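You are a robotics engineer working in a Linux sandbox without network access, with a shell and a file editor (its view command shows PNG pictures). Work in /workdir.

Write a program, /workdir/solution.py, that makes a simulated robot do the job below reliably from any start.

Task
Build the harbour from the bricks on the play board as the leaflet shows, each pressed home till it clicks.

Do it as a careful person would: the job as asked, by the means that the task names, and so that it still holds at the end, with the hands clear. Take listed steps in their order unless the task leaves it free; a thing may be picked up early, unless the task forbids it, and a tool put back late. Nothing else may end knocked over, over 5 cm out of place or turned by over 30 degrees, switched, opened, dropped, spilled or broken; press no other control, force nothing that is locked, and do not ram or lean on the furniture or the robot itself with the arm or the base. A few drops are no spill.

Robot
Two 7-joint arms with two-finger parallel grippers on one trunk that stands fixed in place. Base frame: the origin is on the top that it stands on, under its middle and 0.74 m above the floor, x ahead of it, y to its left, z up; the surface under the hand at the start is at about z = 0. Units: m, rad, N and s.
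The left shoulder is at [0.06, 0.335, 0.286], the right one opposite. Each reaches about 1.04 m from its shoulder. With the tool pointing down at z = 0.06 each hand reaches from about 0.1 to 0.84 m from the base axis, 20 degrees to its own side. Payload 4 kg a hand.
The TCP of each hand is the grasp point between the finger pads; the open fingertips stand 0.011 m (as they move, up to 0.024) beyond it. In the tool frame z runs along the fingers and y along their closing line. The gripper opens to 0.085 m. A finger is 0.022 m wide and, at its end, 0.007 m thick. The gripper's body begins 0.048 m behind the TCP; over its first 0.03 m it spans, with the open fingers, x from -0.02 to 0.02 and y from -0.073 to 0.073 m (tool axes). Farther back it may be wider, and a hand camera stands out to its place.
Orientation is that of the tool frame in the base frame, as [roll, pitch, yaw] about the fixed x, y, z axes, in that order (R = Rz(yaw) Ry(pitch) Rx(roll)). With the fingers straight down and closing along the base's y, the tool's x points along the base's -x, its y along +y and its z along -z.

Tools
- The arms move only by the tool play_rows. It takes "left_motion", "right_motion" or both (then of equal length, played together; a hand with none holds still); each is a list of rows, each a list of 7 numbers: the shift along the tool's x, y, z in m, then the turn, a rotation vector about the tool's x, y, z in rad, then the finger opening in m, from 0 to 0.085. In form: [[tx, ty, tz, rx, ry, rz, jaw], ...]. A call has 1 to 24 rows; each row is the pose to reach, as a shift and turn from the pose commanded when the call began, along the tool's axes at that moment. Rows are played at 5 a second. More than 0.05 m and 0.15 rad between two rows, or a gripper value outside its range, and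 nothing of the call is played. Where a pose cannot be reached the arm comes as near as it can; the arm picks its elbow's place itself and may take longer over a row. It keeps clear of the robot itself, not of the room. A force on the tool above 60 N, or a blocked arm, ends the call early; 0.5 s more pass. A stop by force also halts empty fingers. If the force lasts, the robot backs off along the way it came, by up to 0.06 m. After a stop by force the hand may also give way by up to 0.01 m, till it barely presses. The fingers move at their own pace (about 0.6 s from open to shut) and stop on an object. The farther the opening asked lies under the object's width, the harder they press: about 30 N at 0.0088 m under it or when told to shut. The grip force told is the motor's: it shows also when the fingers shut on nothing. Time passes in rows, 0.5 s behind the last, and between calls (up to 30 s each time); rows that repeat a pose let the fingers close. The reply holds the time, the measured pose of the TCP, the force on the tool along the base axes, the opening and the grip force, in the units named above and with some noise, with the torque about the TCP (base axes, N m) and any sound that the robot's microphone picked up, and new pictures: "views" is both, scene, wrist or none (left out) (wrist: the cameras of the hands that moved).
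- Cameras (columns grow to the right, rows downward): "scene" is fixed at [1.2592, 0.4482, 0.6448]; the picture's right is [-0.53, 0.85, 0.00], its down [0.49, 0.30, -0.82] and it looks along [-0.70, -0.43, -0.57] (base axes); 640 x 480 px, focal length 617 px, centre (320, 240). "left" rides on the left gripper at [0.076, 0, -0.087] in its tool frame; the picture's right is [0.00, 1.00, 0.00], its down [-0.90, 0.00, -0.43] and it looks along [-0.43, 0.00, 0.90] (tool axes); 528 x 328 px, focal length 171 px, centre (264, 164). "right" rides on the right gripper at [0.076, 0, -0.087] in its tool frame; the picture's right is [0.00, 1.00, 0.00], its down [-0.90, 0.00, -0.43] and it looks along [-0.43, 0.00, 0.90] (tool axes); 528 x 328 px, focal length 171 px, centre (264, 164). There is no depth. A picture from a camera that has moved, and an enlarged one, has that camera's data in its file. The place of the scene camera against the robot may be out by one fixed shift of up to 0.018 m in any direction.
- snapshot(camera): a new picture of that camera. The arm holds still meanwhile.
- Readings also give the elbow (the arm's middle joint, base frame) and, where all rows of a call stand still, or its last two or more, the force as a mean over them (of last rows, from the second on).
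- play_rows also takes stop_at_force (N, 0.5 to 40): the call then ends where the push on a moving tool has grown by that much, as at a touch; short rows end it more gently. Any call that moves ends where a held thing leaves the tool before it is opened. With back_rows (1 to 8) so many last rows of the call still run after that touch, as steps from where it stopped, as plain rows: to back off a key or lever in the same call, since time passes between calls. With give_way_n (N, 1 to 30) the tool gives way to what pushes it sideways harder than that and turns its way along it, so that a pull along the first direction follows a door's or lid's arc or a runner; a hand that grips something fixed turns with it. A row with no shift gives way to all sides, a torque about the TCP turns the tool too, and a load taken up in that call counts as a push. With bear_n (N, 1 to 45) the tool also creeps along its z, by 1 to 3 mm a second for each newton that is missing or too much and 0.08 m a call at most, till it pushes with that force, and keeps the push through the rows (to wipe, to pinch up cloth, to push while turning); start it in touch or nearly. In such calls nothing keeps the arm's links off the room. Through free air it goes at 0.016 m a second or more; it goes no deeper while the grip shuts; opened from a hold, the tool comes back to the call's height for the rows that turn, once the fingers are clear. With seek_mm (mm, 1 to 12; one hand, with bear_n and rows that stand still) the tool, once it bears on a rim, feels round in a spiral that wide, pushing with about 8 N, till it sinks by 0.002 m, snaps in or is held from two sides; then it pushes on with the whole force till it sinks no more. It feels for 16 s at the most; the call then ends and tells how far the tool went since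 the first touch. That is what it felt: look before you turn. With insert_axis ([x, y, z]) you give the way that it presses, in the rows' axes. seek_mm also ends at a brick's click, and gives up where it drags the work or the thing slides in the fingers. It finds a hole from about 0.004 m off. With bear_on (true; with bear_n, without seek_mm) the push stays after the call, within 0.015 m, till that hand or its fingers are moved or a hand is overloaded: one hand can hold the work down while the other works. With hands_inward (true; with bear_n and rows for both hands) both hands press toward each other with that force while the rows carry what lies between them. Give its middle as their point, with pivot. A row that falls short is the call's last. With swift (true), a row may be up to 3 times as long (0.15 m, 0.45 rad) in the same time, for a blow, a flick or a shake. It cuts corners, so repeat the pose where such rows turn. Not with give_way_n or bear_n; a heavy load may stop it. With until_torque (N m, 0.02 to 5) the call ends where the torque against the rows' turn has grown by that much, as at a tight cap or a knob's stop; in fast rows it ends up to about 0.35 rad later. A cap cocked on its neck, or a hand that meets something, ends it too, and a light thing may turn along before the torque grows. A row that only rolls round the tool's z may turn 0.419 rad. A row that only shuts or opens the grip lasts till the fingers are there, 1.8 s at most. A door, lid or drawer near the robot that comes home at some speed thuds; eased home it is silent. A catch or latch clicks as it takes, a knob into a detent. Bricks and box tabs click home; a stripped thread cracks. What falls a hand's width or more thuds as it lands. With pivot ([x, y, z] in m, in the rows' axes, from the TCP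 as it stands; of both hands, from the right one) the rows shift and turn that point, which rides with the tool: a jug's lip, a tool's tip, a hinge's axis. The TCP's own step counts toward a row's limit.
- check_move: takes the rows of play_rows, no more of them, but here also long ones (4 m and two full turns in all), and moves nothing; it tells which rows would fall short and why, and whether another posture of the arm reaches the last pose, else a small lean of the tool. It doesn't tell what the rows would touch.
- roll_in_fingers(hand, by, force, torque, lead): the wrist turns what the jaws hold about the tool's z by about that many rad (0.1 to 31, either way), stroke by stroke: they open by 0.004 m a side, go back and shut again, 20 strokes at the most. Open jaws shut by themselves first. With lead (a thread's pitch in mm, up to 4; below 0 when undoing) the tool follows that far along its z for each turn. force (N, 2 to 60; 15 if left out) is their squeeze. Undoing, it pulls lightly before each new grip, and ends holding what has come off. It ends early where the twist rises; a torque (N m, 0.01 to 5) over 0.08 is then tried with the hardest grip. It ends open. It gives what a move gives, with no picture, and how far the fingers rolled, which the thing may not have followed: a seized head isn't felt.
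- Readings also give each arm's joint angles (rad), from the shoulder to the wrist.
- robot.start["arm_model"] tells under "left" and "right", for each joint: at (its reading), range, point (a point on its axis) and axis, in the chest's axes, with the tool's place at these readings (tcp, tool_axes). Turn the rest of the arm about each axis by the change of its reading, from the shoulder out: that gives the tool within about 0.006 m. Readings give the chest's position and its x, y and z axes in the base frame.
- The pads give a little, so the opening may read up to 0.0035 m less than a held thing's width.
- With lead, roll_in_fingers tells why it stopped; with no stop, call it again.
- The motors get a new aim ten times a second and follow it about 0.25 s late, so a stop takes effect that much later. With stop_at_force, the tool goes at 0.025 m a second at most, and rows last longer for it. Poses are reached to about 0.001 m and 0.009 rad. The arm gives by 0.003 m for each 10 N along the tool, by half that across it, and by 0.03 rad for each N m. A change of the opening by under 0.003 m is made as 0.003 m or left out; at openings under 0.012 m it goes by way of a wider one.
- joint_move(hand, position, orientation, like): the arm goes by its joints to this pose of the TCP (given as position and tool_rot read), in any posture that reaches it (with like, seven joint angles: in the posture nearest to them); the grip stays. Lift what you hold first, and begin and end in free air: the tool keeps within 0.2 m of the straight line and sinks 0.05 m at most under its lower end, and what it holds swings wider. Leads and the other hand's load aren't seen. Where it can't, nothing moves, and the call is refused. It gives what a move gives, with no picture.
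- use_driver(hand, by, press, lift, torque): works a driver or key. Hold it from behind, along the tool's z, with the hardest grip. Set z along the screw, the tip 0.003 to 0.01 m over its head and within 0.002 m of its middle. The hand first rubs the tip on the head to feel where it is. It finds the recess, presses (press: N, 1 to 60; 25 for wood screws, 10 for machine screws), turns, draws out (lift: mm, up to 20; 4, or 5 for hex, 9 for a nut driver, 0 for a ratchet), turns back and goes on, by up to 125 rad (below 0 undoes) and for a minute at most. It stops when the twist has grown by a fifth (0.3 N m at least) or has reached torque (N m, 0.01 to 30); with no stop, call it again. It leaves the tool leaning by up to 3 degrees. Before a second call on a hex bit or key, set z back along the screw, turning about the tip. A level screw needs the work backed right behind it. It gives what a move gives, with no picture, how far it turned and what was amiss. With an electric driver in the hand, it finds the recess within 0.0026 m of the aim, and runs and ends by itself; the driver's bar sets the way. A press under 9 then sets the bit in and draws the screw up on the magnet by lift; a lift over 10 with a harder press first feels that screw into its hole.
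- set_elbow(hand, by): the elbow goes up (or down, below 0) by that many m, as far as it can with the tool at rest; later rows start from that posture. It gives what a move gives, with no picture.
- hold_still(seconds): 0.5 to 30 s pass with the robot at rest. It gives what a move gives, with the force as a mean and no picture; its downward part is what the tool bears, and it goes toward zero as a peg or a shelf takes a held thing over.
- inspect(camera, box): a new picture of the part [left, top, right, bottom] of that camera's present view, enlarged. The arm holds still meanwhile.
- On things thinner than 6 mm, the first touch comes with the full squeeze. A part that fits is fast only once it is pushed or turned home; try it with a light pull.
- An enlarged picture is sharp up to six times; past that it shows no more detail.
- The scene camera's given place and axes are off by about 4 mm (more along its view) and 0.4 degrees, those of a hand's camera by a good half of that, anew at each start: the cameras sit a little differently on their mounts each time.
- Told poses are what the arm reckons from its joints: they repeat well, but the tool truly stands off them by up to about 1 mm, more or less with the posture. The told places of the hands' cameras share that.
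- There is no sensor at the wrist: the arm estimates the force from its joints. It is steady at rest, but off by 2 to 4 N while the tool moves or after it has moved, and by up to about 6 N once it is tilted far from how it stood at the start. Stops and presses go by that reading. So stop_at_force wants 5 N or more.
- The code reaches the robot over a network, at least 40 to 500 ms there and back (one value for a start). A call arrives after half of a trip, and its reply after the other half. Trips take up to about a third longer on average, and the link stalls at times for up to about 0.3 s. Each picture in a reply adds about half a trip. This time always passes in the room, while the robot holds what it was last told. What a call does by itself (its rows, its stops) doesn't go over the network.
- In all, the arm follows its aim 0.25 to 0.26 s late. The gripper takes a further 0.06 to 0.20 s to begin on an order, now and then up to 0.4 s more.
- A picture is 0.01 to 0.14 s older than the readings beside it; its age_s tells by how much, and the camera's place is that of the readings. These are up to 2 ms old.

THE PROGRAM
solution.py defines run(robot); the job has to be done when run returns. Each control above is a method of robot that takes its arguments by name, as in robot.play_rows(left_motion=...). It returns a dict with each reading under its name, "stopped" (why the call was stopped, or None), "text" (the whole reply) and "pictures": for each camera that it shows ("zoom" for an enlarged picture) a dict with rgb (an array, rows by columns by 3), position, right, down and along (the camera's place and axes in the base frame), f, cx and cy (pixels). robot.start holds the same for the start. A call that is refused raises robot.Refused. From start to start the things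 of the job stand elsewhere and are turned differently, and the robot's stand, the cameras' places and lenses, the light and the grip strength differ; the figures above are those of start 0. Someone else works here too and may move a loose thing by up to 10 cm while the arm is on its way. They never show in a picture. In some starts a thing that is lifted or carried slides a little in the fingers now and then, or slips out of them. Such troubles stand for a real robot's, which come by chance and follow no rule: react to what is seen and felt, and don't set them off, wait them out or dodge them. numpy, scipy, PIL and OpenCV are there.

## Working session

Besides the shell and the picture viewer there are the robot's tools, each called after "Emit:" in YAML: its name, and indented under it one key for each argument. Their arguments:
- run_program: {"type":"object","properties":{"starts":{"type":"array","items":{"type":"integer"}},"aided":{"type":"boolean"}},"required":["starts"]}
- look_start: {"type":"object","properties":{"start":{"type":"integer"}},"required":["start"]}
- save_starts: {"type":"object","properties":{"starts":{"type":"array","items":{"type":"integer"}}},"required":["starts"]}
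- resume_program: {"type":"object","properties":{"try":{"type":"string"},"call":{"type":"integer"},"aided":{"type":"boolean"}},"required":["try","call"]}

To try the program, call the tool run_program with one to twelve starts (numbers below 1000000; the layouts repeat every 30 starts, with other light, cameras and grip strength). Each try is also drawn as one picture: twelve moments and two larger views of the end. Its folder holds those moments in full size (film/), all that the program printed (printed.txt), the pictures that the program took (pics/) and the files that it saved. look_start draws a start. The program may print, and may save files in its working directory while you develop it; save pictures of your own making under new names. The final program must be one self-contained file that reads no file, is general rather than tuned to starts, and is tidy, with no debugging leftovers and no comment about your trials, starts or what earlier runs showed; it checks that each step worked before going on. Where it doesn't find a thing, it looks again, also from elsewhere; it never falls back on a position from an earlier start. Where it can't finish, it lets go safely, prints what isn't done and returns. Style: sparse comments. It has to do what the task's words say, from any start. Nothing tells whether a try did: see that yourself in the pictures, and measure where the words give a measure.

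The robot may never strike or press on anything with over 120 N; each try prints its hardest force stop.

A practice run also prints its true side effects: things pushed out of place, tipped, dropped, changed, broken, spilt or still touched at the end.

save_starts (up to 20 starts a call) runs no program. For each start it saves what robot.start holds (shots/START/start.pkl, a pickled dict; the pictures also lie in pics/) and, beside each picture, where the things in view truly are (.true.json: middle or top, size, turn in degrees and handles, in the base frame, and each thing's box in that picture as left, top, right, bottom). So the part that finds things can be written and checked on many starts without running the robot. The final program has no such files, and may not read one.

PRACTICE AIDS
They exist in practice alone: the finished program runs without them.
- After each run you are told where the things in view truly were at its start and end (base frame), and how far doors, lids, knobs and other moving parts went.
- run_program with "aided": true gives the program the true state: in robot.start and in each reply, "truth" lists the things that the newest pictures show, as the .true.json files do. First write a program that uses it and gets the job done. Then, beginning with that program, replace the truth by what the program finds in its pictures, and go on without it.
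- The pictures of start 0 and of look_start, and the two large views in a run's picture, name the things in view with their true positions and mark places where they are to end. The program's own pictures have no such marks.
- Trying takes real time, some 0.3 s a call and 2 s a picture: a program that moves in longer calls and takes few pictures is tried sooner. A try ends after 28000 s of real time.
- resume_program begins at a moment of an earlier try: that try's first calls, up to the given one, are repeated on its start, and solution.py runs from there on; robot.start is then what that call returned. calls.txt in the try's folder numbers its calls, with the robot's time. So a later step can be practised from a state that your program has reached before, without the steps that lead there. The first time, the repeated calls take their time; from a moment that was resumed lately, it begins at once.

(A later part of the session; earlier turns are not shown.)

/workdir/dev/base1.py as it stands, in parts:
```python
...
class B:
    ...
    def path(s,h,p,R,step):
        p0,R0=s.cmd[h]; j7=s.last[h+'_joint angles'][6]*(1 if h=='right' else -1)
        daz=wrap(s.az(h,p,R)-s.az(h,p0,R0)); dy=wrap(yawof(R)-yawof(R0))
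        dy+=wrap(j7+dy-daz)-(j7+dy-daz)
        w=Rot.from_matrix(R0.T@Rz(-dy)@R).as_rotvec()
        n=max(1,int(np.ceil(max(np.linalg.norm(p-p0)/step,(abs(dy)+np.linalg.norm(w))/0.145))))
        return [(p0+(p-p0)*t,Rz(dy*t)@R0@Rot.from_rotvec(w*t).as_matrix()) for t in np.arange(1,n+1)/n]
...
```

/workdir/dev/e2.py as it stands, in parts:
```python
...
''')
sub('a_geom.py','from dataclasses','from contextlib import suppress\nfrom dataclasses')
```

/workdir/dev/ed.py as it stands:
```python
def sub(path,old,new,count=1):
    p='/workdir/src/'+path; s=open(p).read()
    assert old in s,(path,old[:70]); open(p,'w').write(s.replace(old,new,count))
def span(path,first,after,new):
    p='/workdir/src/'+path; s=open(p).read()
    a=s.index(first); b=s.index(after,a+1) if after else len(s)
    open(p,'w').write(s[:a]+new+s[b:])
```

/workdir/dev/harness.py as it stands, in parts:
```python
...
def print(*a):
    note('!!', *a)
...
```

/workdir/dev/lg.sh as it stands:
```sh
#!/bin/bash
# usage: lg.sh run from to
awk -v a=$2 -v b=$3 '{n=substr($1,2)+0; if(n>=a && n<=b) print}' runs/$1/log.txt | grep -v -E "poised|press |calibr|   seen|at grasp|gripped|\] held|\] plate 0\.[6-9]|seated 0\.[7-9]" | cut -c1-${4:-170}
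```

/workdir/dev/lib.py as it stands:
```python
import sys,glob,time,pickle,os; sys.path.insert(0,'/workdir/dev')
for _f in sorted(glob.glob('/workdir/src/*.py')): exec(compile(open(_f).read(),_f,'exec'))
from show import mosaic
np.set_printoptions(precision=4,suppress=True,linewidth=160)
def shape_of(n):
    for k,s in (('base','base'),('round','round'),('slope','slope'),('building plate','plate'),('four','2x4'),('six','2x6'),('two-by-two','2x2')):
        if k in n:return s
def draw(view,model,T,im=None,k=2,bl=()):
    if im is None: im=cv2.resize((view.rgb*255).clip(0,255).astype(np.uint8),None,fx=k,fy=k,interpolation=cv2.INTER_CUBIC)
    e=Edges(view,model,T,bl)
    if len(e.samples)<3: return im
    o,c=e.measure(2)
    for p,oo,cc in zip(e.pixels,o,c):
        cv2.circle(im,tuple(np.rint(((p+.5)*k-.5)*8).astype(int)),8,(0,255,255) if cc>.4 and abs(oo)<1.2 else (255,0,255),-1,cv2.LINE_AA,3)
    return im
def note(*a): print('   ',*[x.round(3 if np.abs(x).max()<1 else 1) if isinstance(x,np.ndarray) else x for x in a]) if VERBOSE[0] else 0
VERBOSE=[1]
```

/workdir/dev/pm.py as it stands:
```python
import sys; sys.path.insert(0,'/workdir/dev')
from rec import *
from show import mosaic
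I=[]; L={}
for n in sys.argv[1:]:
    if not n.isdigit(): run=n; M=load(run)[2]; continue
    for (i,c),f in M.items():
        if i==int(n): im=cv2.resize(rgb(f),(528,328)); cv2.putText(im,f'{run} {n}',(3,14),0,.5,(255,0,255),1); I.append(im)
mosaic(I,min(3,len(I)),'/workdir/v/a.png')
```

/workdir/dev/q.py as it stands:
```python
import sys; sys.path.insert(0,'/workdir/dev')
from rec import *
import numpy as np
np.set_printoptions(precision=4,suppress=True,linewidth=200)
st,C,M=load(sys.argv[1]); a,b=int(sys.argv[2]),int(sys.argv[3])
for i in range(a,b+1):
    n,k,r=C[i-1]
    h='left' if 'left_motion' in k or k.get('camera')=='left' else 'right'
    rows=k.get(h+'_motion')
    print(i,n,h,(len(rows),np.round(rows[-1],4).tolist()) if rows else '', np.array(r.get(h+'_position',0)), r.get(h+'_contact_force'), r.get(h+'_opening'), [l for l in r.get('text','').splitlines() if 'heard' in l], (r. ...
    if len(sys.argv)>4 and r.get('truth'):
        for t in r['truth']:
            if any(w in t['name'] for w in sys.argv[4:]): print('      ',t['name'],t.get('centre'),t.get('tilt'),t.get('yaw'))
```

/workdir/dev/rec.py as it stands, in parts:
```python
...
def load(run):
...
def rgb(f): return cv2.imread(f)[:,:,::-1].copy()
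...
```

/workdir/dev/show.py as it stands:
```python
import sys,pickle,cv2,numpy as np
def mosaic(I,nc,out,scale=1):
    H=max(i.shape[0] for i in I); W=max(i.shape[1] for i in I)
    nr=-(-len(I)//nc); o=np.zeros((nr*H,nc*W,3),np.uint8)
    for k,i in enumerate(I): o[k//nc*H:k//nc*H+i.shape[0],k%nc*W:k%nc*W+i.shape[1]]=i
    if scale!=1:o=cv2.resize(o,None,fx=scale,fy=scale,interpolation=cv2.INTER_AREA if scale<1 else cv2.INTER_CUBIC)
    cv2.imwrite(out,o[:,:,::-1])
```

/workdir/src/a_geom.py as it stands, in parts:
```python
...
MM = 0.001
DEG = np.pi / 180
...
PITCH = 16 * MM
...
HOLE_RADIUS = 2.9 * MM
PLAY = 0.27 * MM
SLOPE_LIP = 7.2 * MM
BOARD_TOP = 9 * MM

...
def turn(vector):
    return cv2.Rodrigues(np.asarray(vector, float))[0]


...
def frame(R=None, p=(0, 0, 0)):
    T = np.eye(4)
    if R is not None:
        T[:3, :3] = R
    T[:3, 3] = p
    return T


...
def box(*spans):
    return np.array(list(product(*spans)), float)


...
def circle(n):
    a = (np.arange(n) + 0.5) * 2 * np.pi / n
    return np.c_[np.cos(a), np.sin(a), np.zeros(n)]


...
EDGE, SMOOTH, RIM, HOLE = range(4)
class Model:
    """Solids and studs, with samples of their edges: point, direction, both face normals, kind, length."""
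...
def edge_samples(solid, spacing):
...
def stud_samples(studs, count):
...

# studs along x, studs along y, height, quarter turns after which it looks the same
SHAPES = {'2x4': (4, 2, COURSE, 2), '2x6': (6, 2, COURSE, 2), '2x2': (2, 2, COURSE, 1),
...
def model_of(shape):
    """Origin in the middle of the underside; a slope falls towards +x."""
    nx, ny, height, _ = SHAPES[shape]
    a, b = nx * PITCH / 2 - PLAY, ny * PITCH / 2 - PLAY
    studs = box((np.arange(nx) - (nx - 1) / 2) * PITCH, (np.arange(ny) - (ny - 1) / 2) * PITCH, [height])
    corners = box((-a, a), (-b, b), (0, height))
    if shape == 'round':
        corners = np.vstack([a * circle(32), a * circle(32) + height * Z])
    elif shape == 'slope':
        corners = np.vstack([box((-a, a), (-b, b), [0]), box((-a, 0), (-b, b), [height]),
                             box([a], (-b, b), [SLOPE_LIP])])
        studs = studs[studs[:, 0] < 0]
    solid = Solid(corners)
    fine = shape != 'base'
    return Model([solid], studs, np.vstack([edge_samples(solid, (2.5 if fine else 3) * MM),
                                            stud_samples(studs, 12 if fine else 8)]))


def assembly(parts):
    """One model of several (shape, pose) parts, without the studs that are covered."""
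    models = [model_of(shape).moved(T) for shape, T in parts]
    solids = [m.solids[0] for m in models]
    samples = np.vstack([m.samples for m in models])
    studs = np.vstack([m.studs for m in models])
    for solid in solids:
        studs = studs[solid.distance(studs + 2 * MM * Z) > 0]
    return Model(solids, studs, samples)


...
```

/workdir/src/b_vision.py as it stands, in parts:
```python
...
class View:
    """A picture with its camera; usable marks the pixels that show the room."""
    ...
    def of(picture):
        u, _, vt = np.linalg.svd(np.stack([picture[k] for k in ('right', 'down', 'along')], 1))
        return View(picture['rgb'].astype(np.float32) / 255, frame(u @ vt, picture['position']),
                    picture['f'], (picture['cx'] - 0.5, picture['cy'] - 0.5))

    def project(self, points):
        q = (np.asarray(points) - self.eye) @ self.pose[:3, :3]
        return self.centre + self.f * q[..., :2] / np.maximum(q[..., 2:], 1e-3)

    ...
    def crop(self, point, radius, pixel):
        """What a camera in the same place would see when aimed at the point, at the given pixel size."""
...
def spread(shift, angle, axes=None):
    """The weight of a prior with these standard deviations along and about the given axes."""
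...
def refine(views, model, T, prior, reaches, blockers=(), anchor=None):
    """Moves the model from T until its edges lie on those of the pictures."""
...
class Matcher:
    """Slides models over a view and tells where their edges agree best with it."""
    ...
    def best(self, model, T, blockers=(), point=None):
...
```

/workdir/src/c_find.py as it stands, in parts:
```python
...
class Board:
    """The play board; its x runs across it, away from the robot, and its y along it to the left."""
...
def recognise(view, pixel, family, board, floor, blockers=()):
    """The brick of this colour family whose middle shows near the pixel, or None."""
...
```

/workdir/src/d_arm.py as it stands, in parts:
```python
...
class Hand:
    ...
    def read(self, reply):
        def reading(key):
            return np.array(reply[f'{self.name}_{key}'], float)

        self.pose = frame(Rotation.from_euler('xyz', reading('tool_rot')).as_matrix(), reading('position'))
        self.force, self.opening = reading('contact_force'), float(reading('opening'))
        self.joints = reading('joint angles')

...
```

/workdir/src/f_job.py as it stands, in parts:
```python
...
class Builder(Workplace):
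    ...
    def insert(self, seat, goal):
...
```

```bash
cd /workdir && dev/lg.sh 014_start21 214 360 | head -50; echo; echo 22; dev/lg.sh 014_start22 853 1200 | head -40; echo 23;  dev/lg.sh 014_start23 351 600 | head -40
```

```text
[214 324] === built 5 yellow 2x4 5
[214 324] plan right white round [ 0.595 -0.173  0.019] cost 1.5 lean 0 hold 0 [ 0.   0.  31.3]
[219 333] close white round 0.85 1.0 [ 0.09  -0.034  0.   ] t0
[226 345] DROPPED white round [0.625 0.06  0.102] 0.0
[226 345] !! dropped on purpose; trying again
[233 356] found ['white round [0.608 0.224 0.019] t0 s0.84']
[233 356] plan left white round [0.608 0.224 0.019] cost 1.2 lean 0 hold 0 [ 0.   0.  31.3]
[237 362] close white round 0.84 1.0 [ 0.319 -0.057  0.   ] t0
[245 373] stopped left stopped in row 7 (left hand): the force on the tool changed by as much as was asked; the commanded pose now lies on the row's line, as far along as
[245 373] !! the white round does not go onto its seat; trying again
[250 378] review 0.76 [20.5  3.7  1.4] [ 0.417  0.201 -0.109]
[255 386] stopped left stopped in row 8 (left hand): the force on the tool changed by as much as was asked; the commanded pose now lies on the row's line, as far along as
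[255 386] !! the white round does not go onto its seat; trying again
[260 391] review 0.76 [18.8  4.4  1.1] [ 0.7 -1.1 -1. ]
[265 398] stopped left stopped in row 8 (left hand): the force on the tool changed by as much as was asked; the commanded pose now lies on the row's line, as far along as
[265 398] !! the white round does not go onto its seat; trying again
[270 405] review 0.76 [14.8  3.5 -0.1] [ 0.381  0.205 -0.663]
[275 413] stopped left stopped in row 8 (left hand): the force on the tool changed by as much as was asked; the commanded pose now lies on the row's line, as far along as
[275 413] !! the white round does not go onto its seat; trying again
[280 417] review 0.74 [23.1  0.2  0.7] [-0.292 -0.056 -0.689]
[285 424] stopped left stopped in row 7 (left hand): the force on the tool changed by as much as was asked; the commanded pose now lies on the row's line, as far along as
[285 424] !! the white round does not go onto its seat; trying again
[290 431] review 0.74 [14.5  1.   0.1] [ 1.1 -0.  -0.1]
[295 439] stopped left stopped in row 8 (left hand): the force on the tool changed by as much as was asked; the commanded pose now lies on the row's line, as far along as
[295 439] !! the white round does not go onto its seat; trying again
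[300 444] review 0.73 [12.1  1.3  0.5] [ 0.7 -1.  -1.2]
[305 452] stopped left stopped in row 8 (left hand): the force on the tool changed by as much as was asked; the commanded pose now lies on the row's line, as far along as
[305 452] !! the white round does not go onto its seat; trying again
[310 456] review 0.73 [13.3  1.9 -0.5] [ 0.726 -0.344 -0.857]
[315 464] stopped left stopped in row 8 (left hand): the force on the tool changed by as much as was asked; the commanded pose now lies on the row's line, as far along as
[315 464] !! the white round does not go onto its seat; trying again
[320 469] review 0.72 [10.7  1.6  0.8] [ 0.514 -0.538 -0.863]
[325 477] stopped left stopped in row 8 (left hand): the force on the tool changed by as much as was asked; the commanded pose now lies on the row's line, as far along as
[325 477] !! the white round does not go onto its seat; trying again
[330 483] review 0.11 [-10.2   0.1  -0.7] [ 38.2 -14.4   0.3]
[333 487] review 0.1 [ 4.6  7.5 -0.3] [33.2 31.  -0.1]
[336 494] review 0.1 [ 0.9 -2.5 -0.2] [-77.5 -11.8  -0.2]
[336 494] !! the base plate is not clearly seen; trying again
[340 499] review 0.1 [-5.7  1.6 -0.2] [ 30.6 -17.9  -0.2]
[343 504] review 0.1 [-0.335 -0.76  -0.42 ] [49.3 25.   0. ]
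[346 510] review 0.1 [ 4.1 -0.7 -0. ] [-77.6 -14.8  -0.4]
[346 510] !! the base plate is not clearly seen; trying again
[348 516] SOUND heard: thud
[350 516] review 0.73 [-33.3  -1.5  -0.6] [ 0.761 -0.282  0.198]
[355 523] stopped left stopped in row 8 (left hand): the force on the tool changed by as much as was asked; the commanded pose now lies on the row's line, as far along as
[355 523] !! the white round does not go onto its seat; trying again
[360 528] review 0.08 [-7.6  0.8  0.3] [-157.3   64.7    0.2]

22
[853 1363] === built 18 white 2x2 18
[853 1363] plan left white slope [0.654 0.159 0.019] cost 1.1 lean 0 hold 0 [ 0.   0.  29.1]
[857 1367] close white slope 0.84 1.0 [0.34  0.106 0.   ] t0
[864 1378] DROPPED white slope [0.646 0.018 0.121] 0.0
[864 1378] !! dropped on purpose; trying again
[963 1556] !! Stopped: no white slope is in sight.
[965 1566] !! Not set: white slope, black round.
[965 1566] real 2317 cpu 116
23
[351 538] === built 11 black slope 11
[351 538] plan right black slope [ 0.577 -0.167  0.018] cost 1.1 lean 3 hold 0 [ 0.   0.  29.1]
[356 550] close black slope 0.9 1.0 [-0.302  0.434  0.   ] t0
[363 561] DROPPED black slope [ 0.628 -0.063  0.129] 0.0
[363 561] !! dropped on purpose; trying again
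[369 567] doubt white round [ 0.627 -0.228  0.019] 0.31 white 0.66
[369 567] doubt red plate [ 0.613 -0.285  0.012] 0.4 red 0.95
[369 567] found ['red plate [ 0.615 -0.285  0.012] t0 s0.87', 'white round [ 0.629 -0.231  0.019] t0 s0.86', 'black slope [ 0.595 -0.229  0.019] t138 s0.79']
[369 567] plan left black slope [ 0.595 -0.229  0.019] cost 41.7 lean 24 hold 133 [-16.1   8.8  -8.4]
[372 579] doubt red plate [ 0.615 -0.284  0.012] 0.19 red 0.85
[372 579] doubt white round [ 0.628 -0.23   0.019] 0.16 white 0.75
[372 579] doubt black slope [ 0.595 -0.229  0.017] 0.54 black 0.87
[372 579] found ['red plate [ 0.611 -0.282  0.012] t0 s0.92', 'black slope [ 0.592 -0.227  0.016] t139 s0.94', 'white round [ 0.626 -0.229  0.019] t0 s0.82']
[374 579] plan right black slope [ 0.592 -0.227  0.016] cost 84.9 lean 17 hold 156 [-10.6   4.5 -14.2]
[375 589] short left [ 1.4  3.8 -3.9] 6 [ 0.2 -0.2  0.2  1.9  0.   1.5 -0. ] [0.4 1.5 0. ]
[380 595] close black slope 0.93 0.86 [0.353 0.123 0.723] t140
[382 599] !! the fingers did not close on the black slope; trying again
[388 606] found ['black slope [ 0.594 -0.233  0.017] t139 s0.91']
[474 757] plan right black slope [ 0.594 -0.233  0.017] cost 84.6 lean 17 hold 156 [-10.6   4.5 -14.2]
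[479 768] close black slope 0.93 0.84 [0.648 0.071 0.475] t140
[481 773] !! the fingers did not close on the black slope; trying again
[487 781] found ['black slope [ 0.593 -0.237  0.016] t139 s0.91']
[487 781] plan right black slope [ 0.593 -0.237  0.016] cost 85.5 lean 17 hold 156 [-10.6   4.6 -14.1]
[491 789] doubt black slope [ 0.592 -0.236  0.013] 0.61 black 0.98
[491 789] found ['black slope [ 0.593 -0.237  0.016] t140 s0.85']
[491 789] plan right black slope [ 0.593 -0.237  0.016] cost 85.1 lean 16 hold 156 [-10.6   4.6 -14.1]
[493 798] unwound right [-0.  -0.2 -0.   1.9 -0.   1.5  0. ] 0.5477225575052145
[495 802] doubt black slope [ 0.592 -0.238  0.014] 0.58 black 0.93
[495 802] found ['black slope [ 0.593 -0.235  0.016] t140 s0.93']
[586 955] plan right black slope [ 0.593 -0.235  0.016] cost 85.1 lean 16 hold 156 [-10.6   4.7 -14.1]
[591 968] close black slope 0.96 0.86 [0.853 0.048 0.329] t140
[593 973] stopped right stopped in row 1 (right hand): the force on the tool passed its limit at 63 N (the readings are from after the stop); the commanded pose is now th
[593 973] !! the fingers did not close on the black slope; trying again
[599 979] doubt white round [ 0.628 -0.231  0.019] 0.14 white 0.68
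[599 979] found ['black slope [ 0.604 -0.212  0.016] t139 s0.91', 'white round [ 0.639 -0.233  0.019] t0 s0.90']
[599 979] plan right black slope [ 0.604 -0.212  0.016] cost 84.3 lean 17 hold 156 [-10.6  -0.1 -14.2]
```

```bash
cd /workdir && export OMP_NUM_THREADS=1; python3 dev/pm.py 014_start21 240 241 249 250 014_start22 868 869 014_start23 369 380 014_start22 867 2>&1 | tail -3; python3 dev/q.py 014_start22 864 872 slope | cut -c1-160
```

```text
864 play_rows left (1, [0.0, 0.0, 0.0, 0.0, 0.0, 0.0, 0.0]) [0.6456 0.0182 0.1213] [-1.7, 0.7, -0.2] 0.0 [] 
       green two-by-two sloped brick [0.604, -0.058, 0.066] 0 175.0
       green two-by-two sloped brick [0.636, -0.061, 0.066] 0 -5.0
       black two-by-two sloped brick [0.7, -0.067, 0.085] 0 -5.0
       black two-by-two sloped brick [0.668, -0.064, 0.085] 0 175.0
865 play_rows left (1, [0.0, 0.0, 0.0, 0.0, 0.0, 0.0, 0.0]) [0.6456 0.0182 0.1213] [-1.7, 0.9, -0.1] 0.0 [] 
       green two-by-two sloped brick [0.604, -0.058, 0.066] 0 175.0
       green two-by-two sloped brick [0.636, -0.061, 0.066] 0 -5.0
       black two-by-two sloped brick [0.7, -0.067, 0.085] 0 -5.0
       black two-by-two sloped brick [0.668, -0.064, 0.085] 0 175.0
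866 play_rows left (1, [0.0, 0.0, 0.0, 0.0, 0.0, 0.0, 0.045]) [0.6456 0.0182 0.1212] [-1.7, 0.7, -0.2] 0.0455 [] 
       green two-by-two sloped brick [0.604, -0.058, 0.066] 0 175.0
       green two-by-two sloped brick [0.636, -0.061, 0.066] 0 -5.0
       black two-by-two sloped brick [0.7, -0.067, 0.085] 0 -5.0
       black two-by-two sloped brick [0.668, -0.064, 0.085] 0 175.0
867 play_rows left (5, [0.0222, -0.0002, -0.0448, 0.0, 0.0, 0.0, 0.045]) [0.6461 0.0183 0.1714] [-1.3, -0.1, -0.5] 0.0455 [] 
       green two-by-two sloped brick [0.604, -0.058, 0.066] 0 175.0
       green two-by-two sloped brick [0.636, -0.061, 0.066] 0 -5.0
       black two-by-two sloped brick [0.7, -0.067, 0.085] 0 -5.0
       black two-by-two sloped brick [0.668, -0.064, 0.085] 0 175.0
868 play_rows left (8, [0.0132, -0.008, -0.07, -0.0944, -0.4523, 0.3939, 0.085]) [0.6271 0.0272 0.2388] [0.6, 0.8, 0.2] 0.0851 [] 
       green two-by-two sloped brick [0.604, -0.058, 0.066] 0 175.0
       green two-by-two sloped brick [0.636, -0.061, 0.066] 0 -5.0
       black two-by-two sloped brick [0.7, -0.067, 0.085] 0 -5.0
       black two-by-two sloped brick [0.668, -0.064, 0.085] 0 175.0
869 inspect left  0 None None [] 
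       green two-by-two sloped brick [0.604, -0.058, 0.066] 0 175.0
       green two-by-two sloped brick [0.636, -0.061, 0.066] 0 -5.0
       black two-by-two sloped brick [0.7, -0.067, 0.085] 0 -5.0
       black two-by-two sloped brick [0.668, -0.064, 0.085] 0 175.0
870 play_rows left (2, [-0.0513, 0.057, -0.0013, -0.0035, 0.0022, 0.0968, 0.085]) [0.5547 0.0013 0.2407] [0.4, 0.4, 1.3] 0.0851 [] 
       green two-by-two sloped brick [0.604, -0.058, 0.066] 0 175.0
       green two-by-two sloped brick [0.636, -0.061, 0.066] 0 -5.0
       black two-by-two sloped brick [0.7, -0.067, 0.085] 0 -5.0
       black two-by-two sloped brick [0.668, -0.064, 0.085] 0 175.0
871 inspect left  0 None None [] 
       green two-by-two sloped brick [0.604, -0.058, 0.066] 0 175.0
       green two-by-two sloped brick [0.636, -0.061, 0.066] 0 -5.0
       black two-by-two sloped brick [0.7, -0.067, 0.085] 0 -5.0
       black two-by-two sloped brick [0.668, -0.064, 0.085] 0 175.0
872 play_rows left (5, [-0.091, -0.1373, 0.0003, 0.0001, -0.005, -0.2669, 0.085]) [0.5551 0.1663 0.2394] [2.1, -0.2, -0.6] 0.0851 [] 
       green two-by-two sloped brick [0.604, -0.058, 0.066] 0 175.0
       green two-by-two sloped brick [0.636, -0.061, 0.066] 0 -5.0
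       black two-by-two sloped brick [0.7, -0.067, 0.085] 0 -5.0
       black two-by-two sloped brick [0.668, -0.064, 0.085] 0 175.0
```

View /workdir/v/a.png

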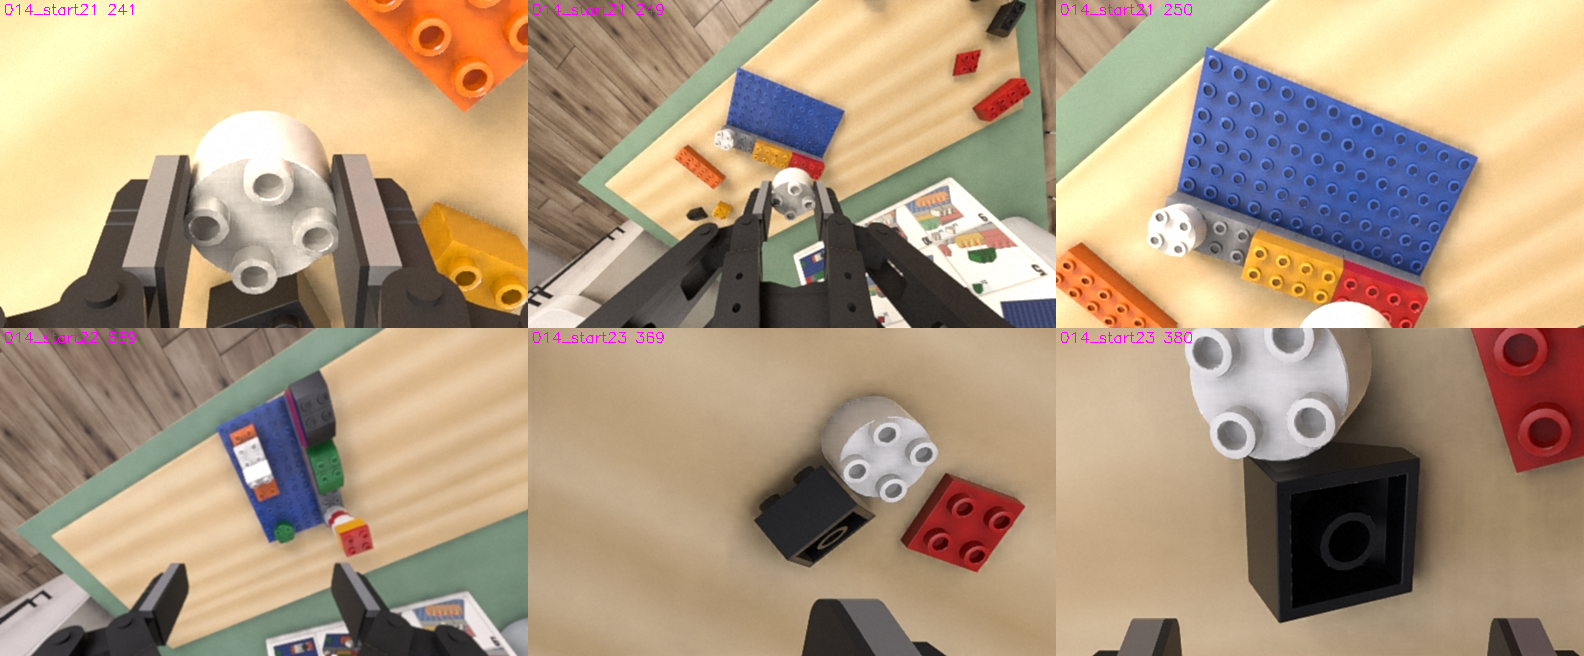

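```bash
cd /workdir && export OMP_NUM_THREADS=1; cat > dev/t_arm.py <<'E'
import sys; sys.path.insert(0,'/workdir/dev')
from rec import *
import numpy as np, json
np.set_printoptions(precision=3,suppress=True,linewidth=200)
for run,calls in (('014_start19',(315,316,317)),('014_start10',(181,182,183))):
    st,C,M=load(run)
    for t in st['truth']:
        if 'brick' not in t['name'] and 'building' not in t['name']: print({k:v for k,v in t.items() if k not in('box','boxes')})
    for i in calls:
        n,k,r=C[i-1]
        h='left' if 'left_motion' in k else 'right'
        if n=='play_rows': print(i,h,r[h+'_position'],r[h+'_tool_rot'],r[h+'_elbow'],r[h+'_joint angles'],(r['stopped'] or '')[:90])
lo=[]
for d in sorted(glob.glob('runs/013_*')):
    st,C=pickle.load(open(d+'/calls.pkl','rb'))
    E=np.array([r[h+'_elbow'] for n,k,r in C for h in('left','right') if h+'_elbow' in r])
    print(d,E[E[:,2].argmin()])
E
python3 dev/t_arm.py; dev/lg.sh 014_start18 60 110 220 | head -30
```

```text
{'name': 'blue base plate', 'centre': [0.54, -0.032, 0.014], 'size': [0.192, 0.128, 0.011], 'yaw': 104.0, 'tilt': 0, 'foot_top_z': [0.009, 0.02]}
316 left [0.649, 0.0665, 0.0887] [-2.159, 0.04, -2.621] [0.4031, 0.557, 0.3751] [-0.562, 1.372, -1.208, 1.798, -1.126, -0.234, -2.164] stopped in row 4 (left hand): the arm was blocked (upper arm on something outside); the co
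317 left [0.6496, 0.0662, 0.0935] [-2.154, 0.058, -2.629] [0.4019, 0.5571, 0.3768] [-0.564, 1.367, -1.215, 1.803, -1.107, -0.241, -2.168] stopped in row 1 (left hand): the arm was blocked (upper arm on something outside); the co
{'name': 'blue base plate', 'centre': [0.564, 0.001, 0.014], 'size': [0.192, 0.128, 0.011], 'yaw': 91.0, 'tilt': 0, 'foot_top_z': [0.009, 0.02]}
182 left [0.5627, 0.1745, 0.0901] [-3.124, -0.911, -2.11] [0.4189, 0.532, 0.369] [-0.49, 1.384, -1.108, 1.091, 0.246, 1.4, 1.845] stopped in row 5 (left hand): the arm was blocked (upper arm on something outside); the co
183 left [0.5651, 0.1754, 0.0837] [-3.115, -0.895, -2.117] [0.4199, 0.5309, 0.369] [-0.487, 1.386, -1.098, 1.089, 0.253, 1.389, 1.854] stopped in row 9 (left hand): the arm was blocked (upper arm on something outside); the co
runs/013_start0 [ 0.452 -0.385  0.428]
runs/013_start10 [0.477 0.273 0.293]
runs/013_start13 [ 0.446 -0.393  0.44 ]
runs/013_start14 [ 0.459 -0.389  0.407]
runs/013_start15 [ 0.434 -0.218  0.443]
runs/013_start16 [0.268 0.01  0.421]
runs/013_start17 [0.409 0.156 0.444]
runs/013_start26 [ 0.461 -0.339  0.413]
runs/013_start3 [0.398 0.127 0.432]
runs/013_start6 [0.442 0.181 0.382]
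runs/013_start7 [ 0.47 -0.34  0.38]
runs/013_start9 [0.332 0.041 0.425]
[60 100] close grey 2x4 0.85 1.0 [-0.441  0.37   0.   ] t0
[68 113] stopped right stopped in row 6 (right hand): the force on the tool changed by as much as was asked; the commanded pose now lies on the row's line, as far along as the tool got [-1.6  0.3 -0.1]
[68 113] !! the grey 2x4 does not go onto its seat; trying again
[73 119] review 0.66 [-1.   2.2  0.6] [ 0.897 -0.251 -0.617]
[79 128] stopped right stopped in row 6 (right hand): the force on the tool changed by as much as was asked; the commanded pose now lies on the row's line, as far along as the tool got [-1.1 -0.9  0.6]
[79 128] !! the grey 2x4 does not go onto its seat; trying again
[84 135] review 0.67 [-1.3  0.4  0.6] [-0.692 -0.532 -0.414]
[90 144] stopped right stopped in row 6 (right hand): the force on the tool changed by as much as was asked; the commanded pose now lies on the row's line, as far along as the tool got [-1.3  0.1  2.7]
[90 144] !! the grey 2x4 does not go onto its seat; trying again
[95 150] review 0.05 [-0.7  3.9  0.4] [ -32.8 -200.    -0. ]
[98 154] review 0.11 [-9.8  1.3 -0. ] [237.   93.7   0. ]
[99 160] SOUND heard: thud, thud
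[102 164] review 0.35 [-147.4   46.2    3.1] [ 3.9 -1.6 -3.1]
[102 164] !! the base plate is not clearly seen; trying again
[106 171] review 0.23 [-0.1  1.   3.1] [ 2.5  0.5 -3.1]
[109 175] review 0.29 [-1.9  1.4  4.1] [ 0.4  1.  -4.1]
```

```bash
cd /workdir && export OMP_NUM_THREADS=1; python3 dev/pm.py 014_start19 213 217 229 014_start18 73 64 014_start23 591; python3 dev/q.py 014_start18 73 73 grey | cut -c1-140;  python3 dev/q.py 014_start19 213 213 grey | cut -c1-140; dev/lg.sh 014_start18 40 60 | cut -c1-200; grep "^\[7[0-9] " runs/014_start18/log.txt | cut -c1-200
```

```text
73 inspect right  0 None None [] 
       grey two-by-four brick [0.543, -0.047, 0.03] 0 -4.0
       grey two-by-four brick [0.604, -0.102, 0.225] 0 113.0
       grey two-by-four brick [0.517, 0.35, 0.018] 11 -104.0
213 inspect right  0 None None [] 
       grey two-by-four brick [0.508, -0.106, 0.027] 0 103.0
       grey two-by-four brick [0.538, -0.227, 0.021] 180 -5.0
       grey two-by-four brick [0.493, -0.043, 0.027] 0 -77.0
[40 70] doubt yellow 2x2 [0.589 0.19  0.019] 0.33 yellow 0.89
[40 70] doubt grey 2x4 [0.574 0.257 0.019] 0.27 grey 0.86
[40 70] found ['yellow 2x2 [0.591 0.187 0.019] t0 s0.88', 'grey 2x4 [0.576 0.254 0.019] t0 s0.89']
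[41 70] plan left grey 2x4 [0.576 0.254 0.019] cost 1.2 lean 0 hold 0 [ 0.   0.  31.3]
[45 75] close grey 2x4 0.9 1.0 [0.286 0.009 0.   ] t0
[52 87] DROPPED grey 2x4 [ 0.545 -0.05   0.118] 0.0
[52 87] !! dropped on purpose; trying again
[55 92] plan right grey 2x4 [ 0.537 -0.357  0.019] cost 2.8 lean 0 hold 0 [ 0.   0.  25.6]
[60 100] close grey 2x4 0.85 1.0 [-0.441  0.37   0.   ] t0
[73 119] review 0.66 [-1.   2.2  0.6] [ 0.897 -0.251 -0.617]
[78 126] held 0.83 [-0.024  0.074 -0.055] [0.039 0.016 0.037]
[78 126] plate 0.7 0.67 [-0.288  0.012 -0.815]
[79 128] stopped right stopped in row 6 (right hand): the force on the tool changed by as much as was asked; the commanded pose now lies on the row's line, as far along as the tool got [-1.1 -0.9  0.6
[79 128] !! the grey 2x4 does not go onto its seat; trying again
```

View /workdir/v/a.png

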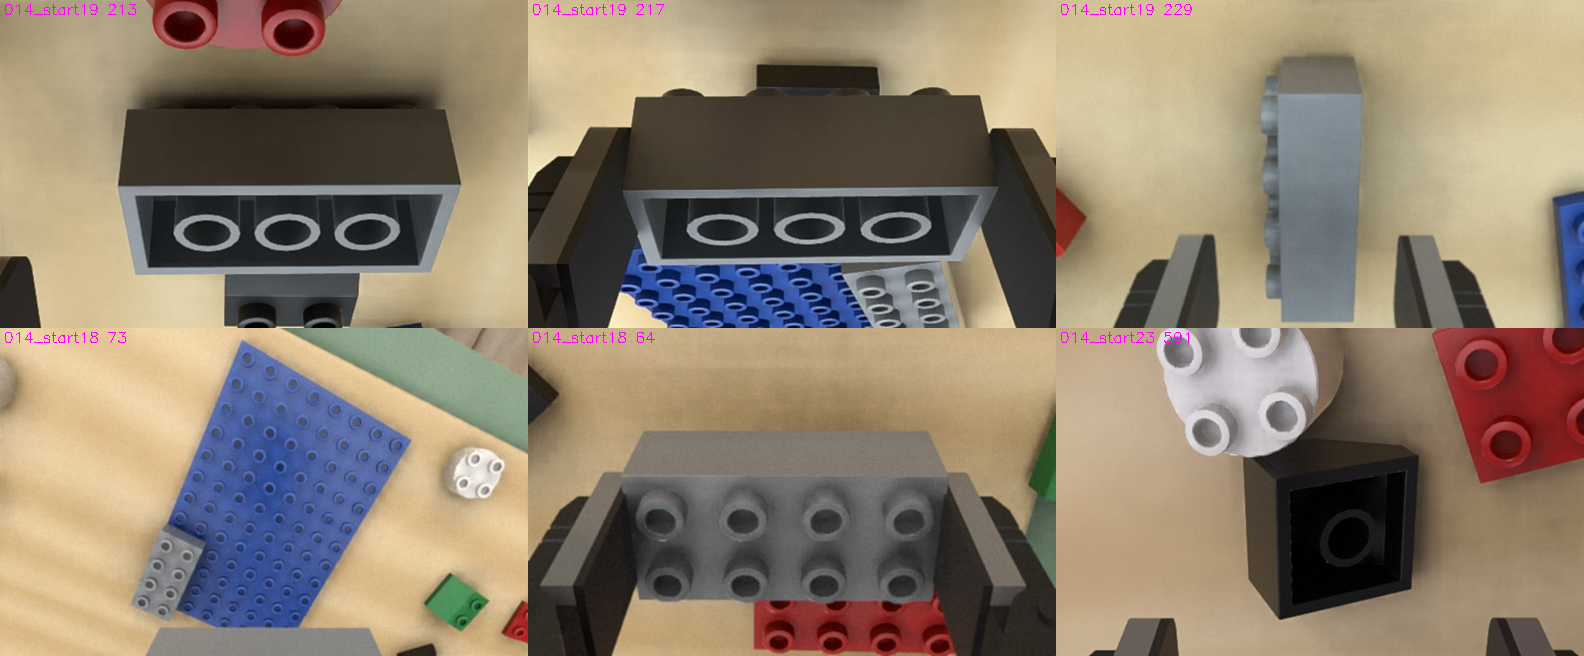

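```bash
cd /workdir && cp -r src dev/src_before_drop && cd dev && cat > /tmp/e1.py <<'E'
from ed import *
# underside
sub('a_geom.py','''# studs along x, studs along y, height''','''def underside_samples(solid, nx, spacing):
    """The inner edge of the wall and the rings of the tubes; the hollow between them is darker."""
    walls = solid.planes[np.abs(solid.planes[:, 2]) < 1e-6]
    rows = []
    for sample in edge_samples(solid, spacing):
        if abs(sample[2]) < 1e-6:
            out = walls[(walls @ (*sample[:3], 1)).argmax(), :3]
            point = sample[:3] - WALL * out
            if (walls @ (*point, 1)).max() < 0.1 * MM - WALL:
                rows.append([*point, *sample[3:6], *-Z, *out, HOLE, sample[13]])
    for x, out, (radius, sense) in product(np.arange(nx - 1) - nx / 2 + 1, circle(12), ((4.9 * MM, 1), (6.4 * MM, -1))):
        rows.append([*(x * PITCH * X + radius * out), -out[1], out[0], 0, *-Z, *(sense * out), HOLE, radius * np.pi / 12])
    return np.array(rows)


# studs along x, studs along y, height''')
sub('a_geom.py','''PLAY = 0.27 * MM
''','''PLAY = 0.27 * MM
WALL = 2.9 * MM
''')
span('a_geom.py',"    fine = shape != 'base'",'\n\ndef assembly','''    if shape == 'base':
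        samples = edge_samples(solid, 3 * MM), stud_samples(studs, 8)
    else:
        samples = edge_samples(solid, 2.5 * MM), stud_samples(studs, 12), underside_samples(solid, nx, 2.5 * MM)
    return Model([solid], studs, np.vstack(samples))
''')
E
python3 /tmp/e1.py && cd .. && cat > dev/t_under.py <<'E'
exec(open('/workdir/dev/lib.py').read())
from rec import *
def view_at(run,i):
    st,C,M=load(run); n,k,r=C[i-1]; c=list(r['pictures'])[0]
    return View.of({**r['pictures'][c],'rgb':rgb(M[i,c])}),r
I=[]
for run,i,shape,R,c in (('014_start19',213,'2x4',turn(-5*DEG*Z)@turn(np.pi*X),(0.538,-0.227,0.0227)),('014_start23',591,'slope',None,(0.593,-0.235,0.016))):
    v,r=view_at(run,i); m=model_of(shape)
    if R is None:
        b=Board(box((0.3,0.8),(-.5,.5),[0])); br=recognise(v,v.project(np.array(c)),('black',),b,BOARD_TOP); T=br.pose
    else:
        T=frame(R,c-R@m.centre); cr=v.crop(np.array(c),.06,.6*MM); T=Matcher(cr,np.zeros_like(cr.usable),14).best(m,T)[1]
    f=refine([v],m,T,spread(.01,.2),(8,6,5,4,3,2,2,2,1.5)); print(f.support,f.holes,f.length)
    I.append(draw(v,m,f.pose,k=1.5))
mosaic(I,2,'/workdir/v/a.png')
E
OMP_NUM_THREADS=1 python3 dev/t_under.py
```

```text
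Traceback (most recent call last):
  File "/tmp/e1.py", line 1, in <module>
    from ed import *
ModuleNotFoundError: No module named 'ed'
python3.13: can't open file '/workdir/dev/dev/t_under.py': [Errno 2] No such file or directory
```

View /workdir/v/a.png

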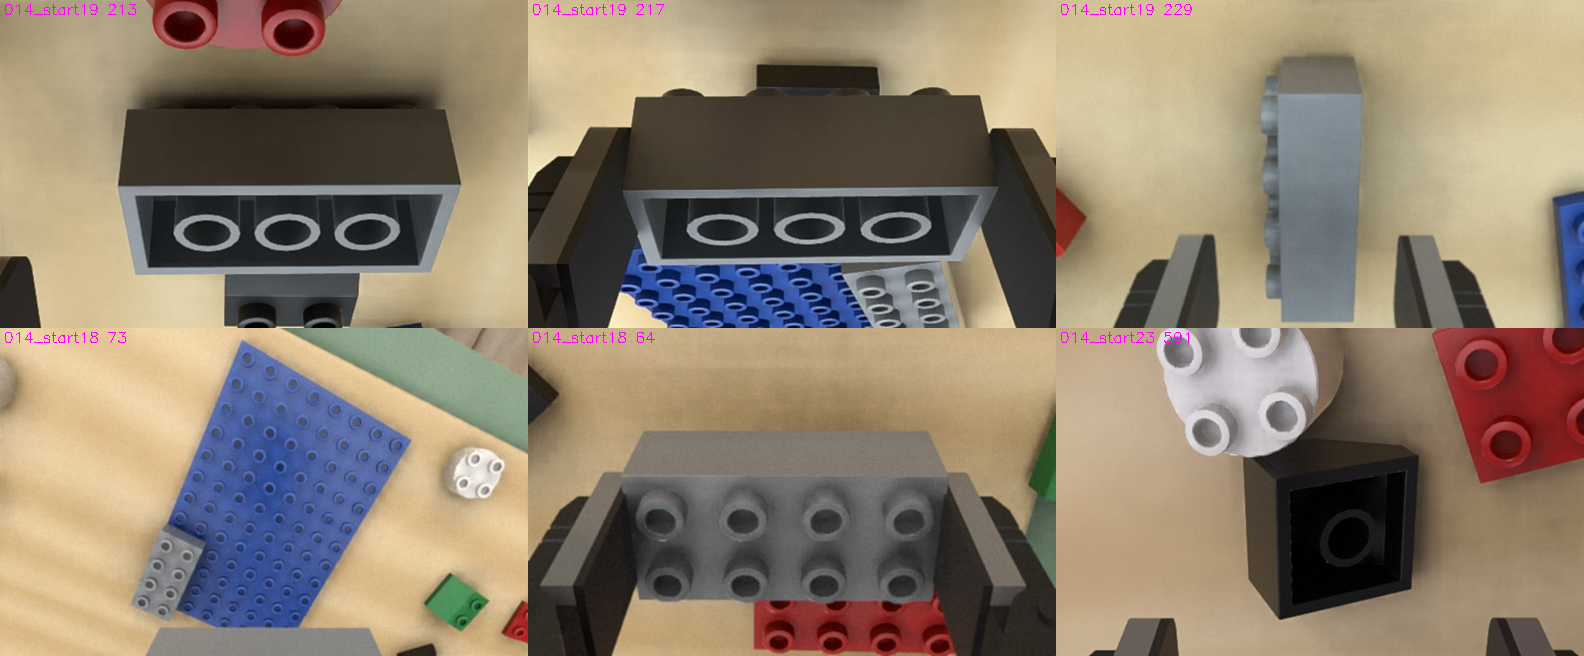

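```bash
cd /workdir && export PYTHONPATH=/workdir/dev OMP_NUM_THREADS=1; python3 /tmp/e1.py && cat > dev/t_under.py <<'E'
exec(open('/workdir/dev/lib.py').read())
from rec import *
def view_at(run,i):
    st,C,M=load(run); n,k,r=C[i-1]; c=list(r['pictures'])[0]
    return View.of({**r['pictures'][c],'rgb':rgb(M[i,c])}),r
I=[]
for run,i,shape,R,c in (('014_start19',213,'2x4',turn(-5*DEG*Z)@turn(np.pi*X),(0.538,-0.227,0.0227)),('014_start23',591,'slope',None,(0.593,-0.235,0.016))):
    v,r=view_at(run,i); m=model_of(shape)
    if R is None:
        b=Board(box((0.3,0.8),(-.5,.5),[0])); br=recognise(v,v.project(np.array(c)),('black',),b,BOARD_TOP); T=br.pose
    else:
        T=frame(R,c-R@m.centre); cr=v.crop(np.array(c),.06,.6*MM); T=Matcher(cr,np.zeros_like(cr.usable),14).best(m,T)[1]
    f=refine([v],m,T,spread(.01,.2),(8,6,5,4,3,2,2,2,1.5)); print(f.support,f.holes,f.length)
    I.append(draw(v,m,f.pose,k=1.5))
mosaic(I,2,'/workdir/v/a.png')
E
python3 dev/t_under.py
```

```text
Traceback (most recent call last):
  File "/workdir/dev/t_under.py", line 1, in <module>
    exec(open('/workdir/dev/lib.py').read())
    ~~~~^^^^^^^^^^^^^^^^^^^^^^^^^^^^^^^^^^^^
  File "<string>", line 2, in <module>
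  File "/workdir/src/a_geom.py", line 7, in <module>
    import cv2
ModuleNotFoundError: No module named 'cv2'
```

View /workdir/v/a.png

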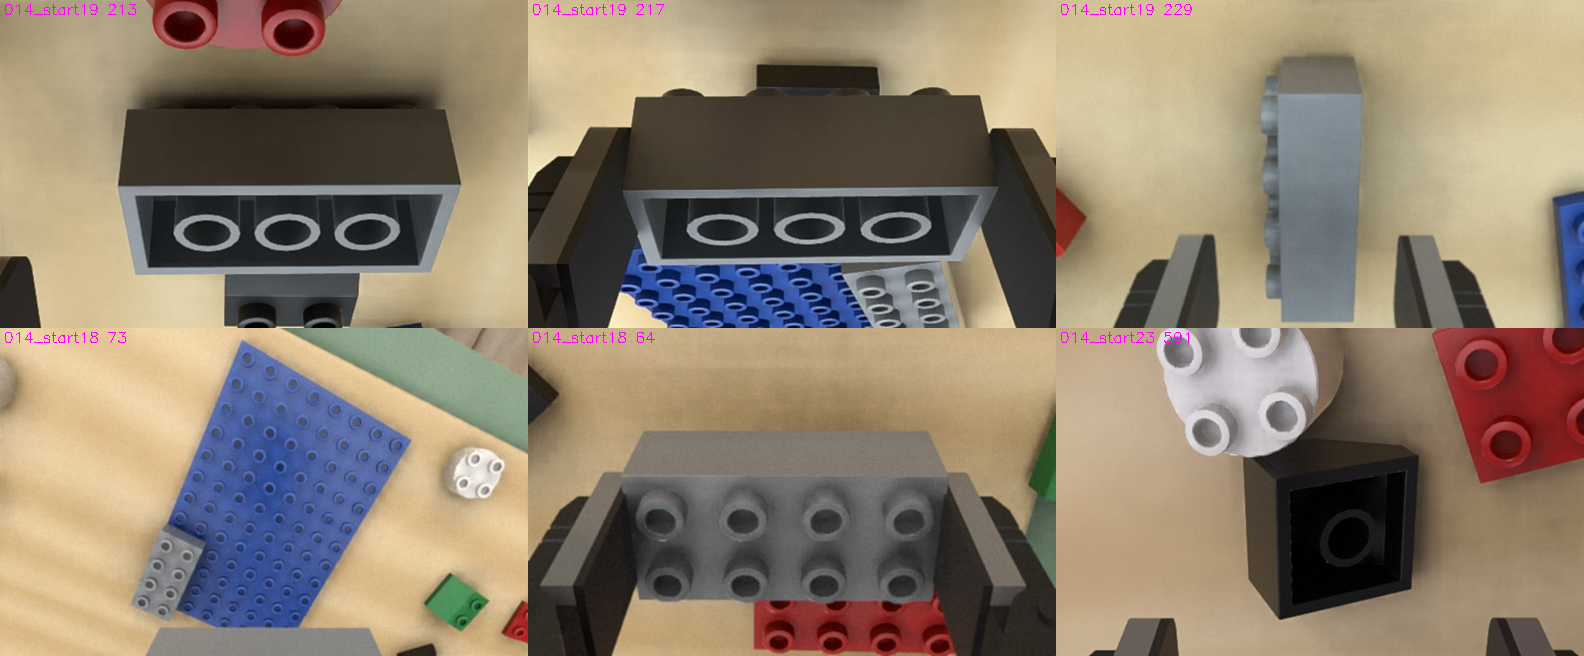

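```bash
cd /workdir && export OMP_NUM_THREADS=1; grep -c underside_samples src/a_geom.py; python3 dev/t_under.py
```

```text
2
0.9477852909280924 0.9445971335246026 0.5057753562083708
0.8864658065476819 0.903629468963141 0.33056017103643953
```

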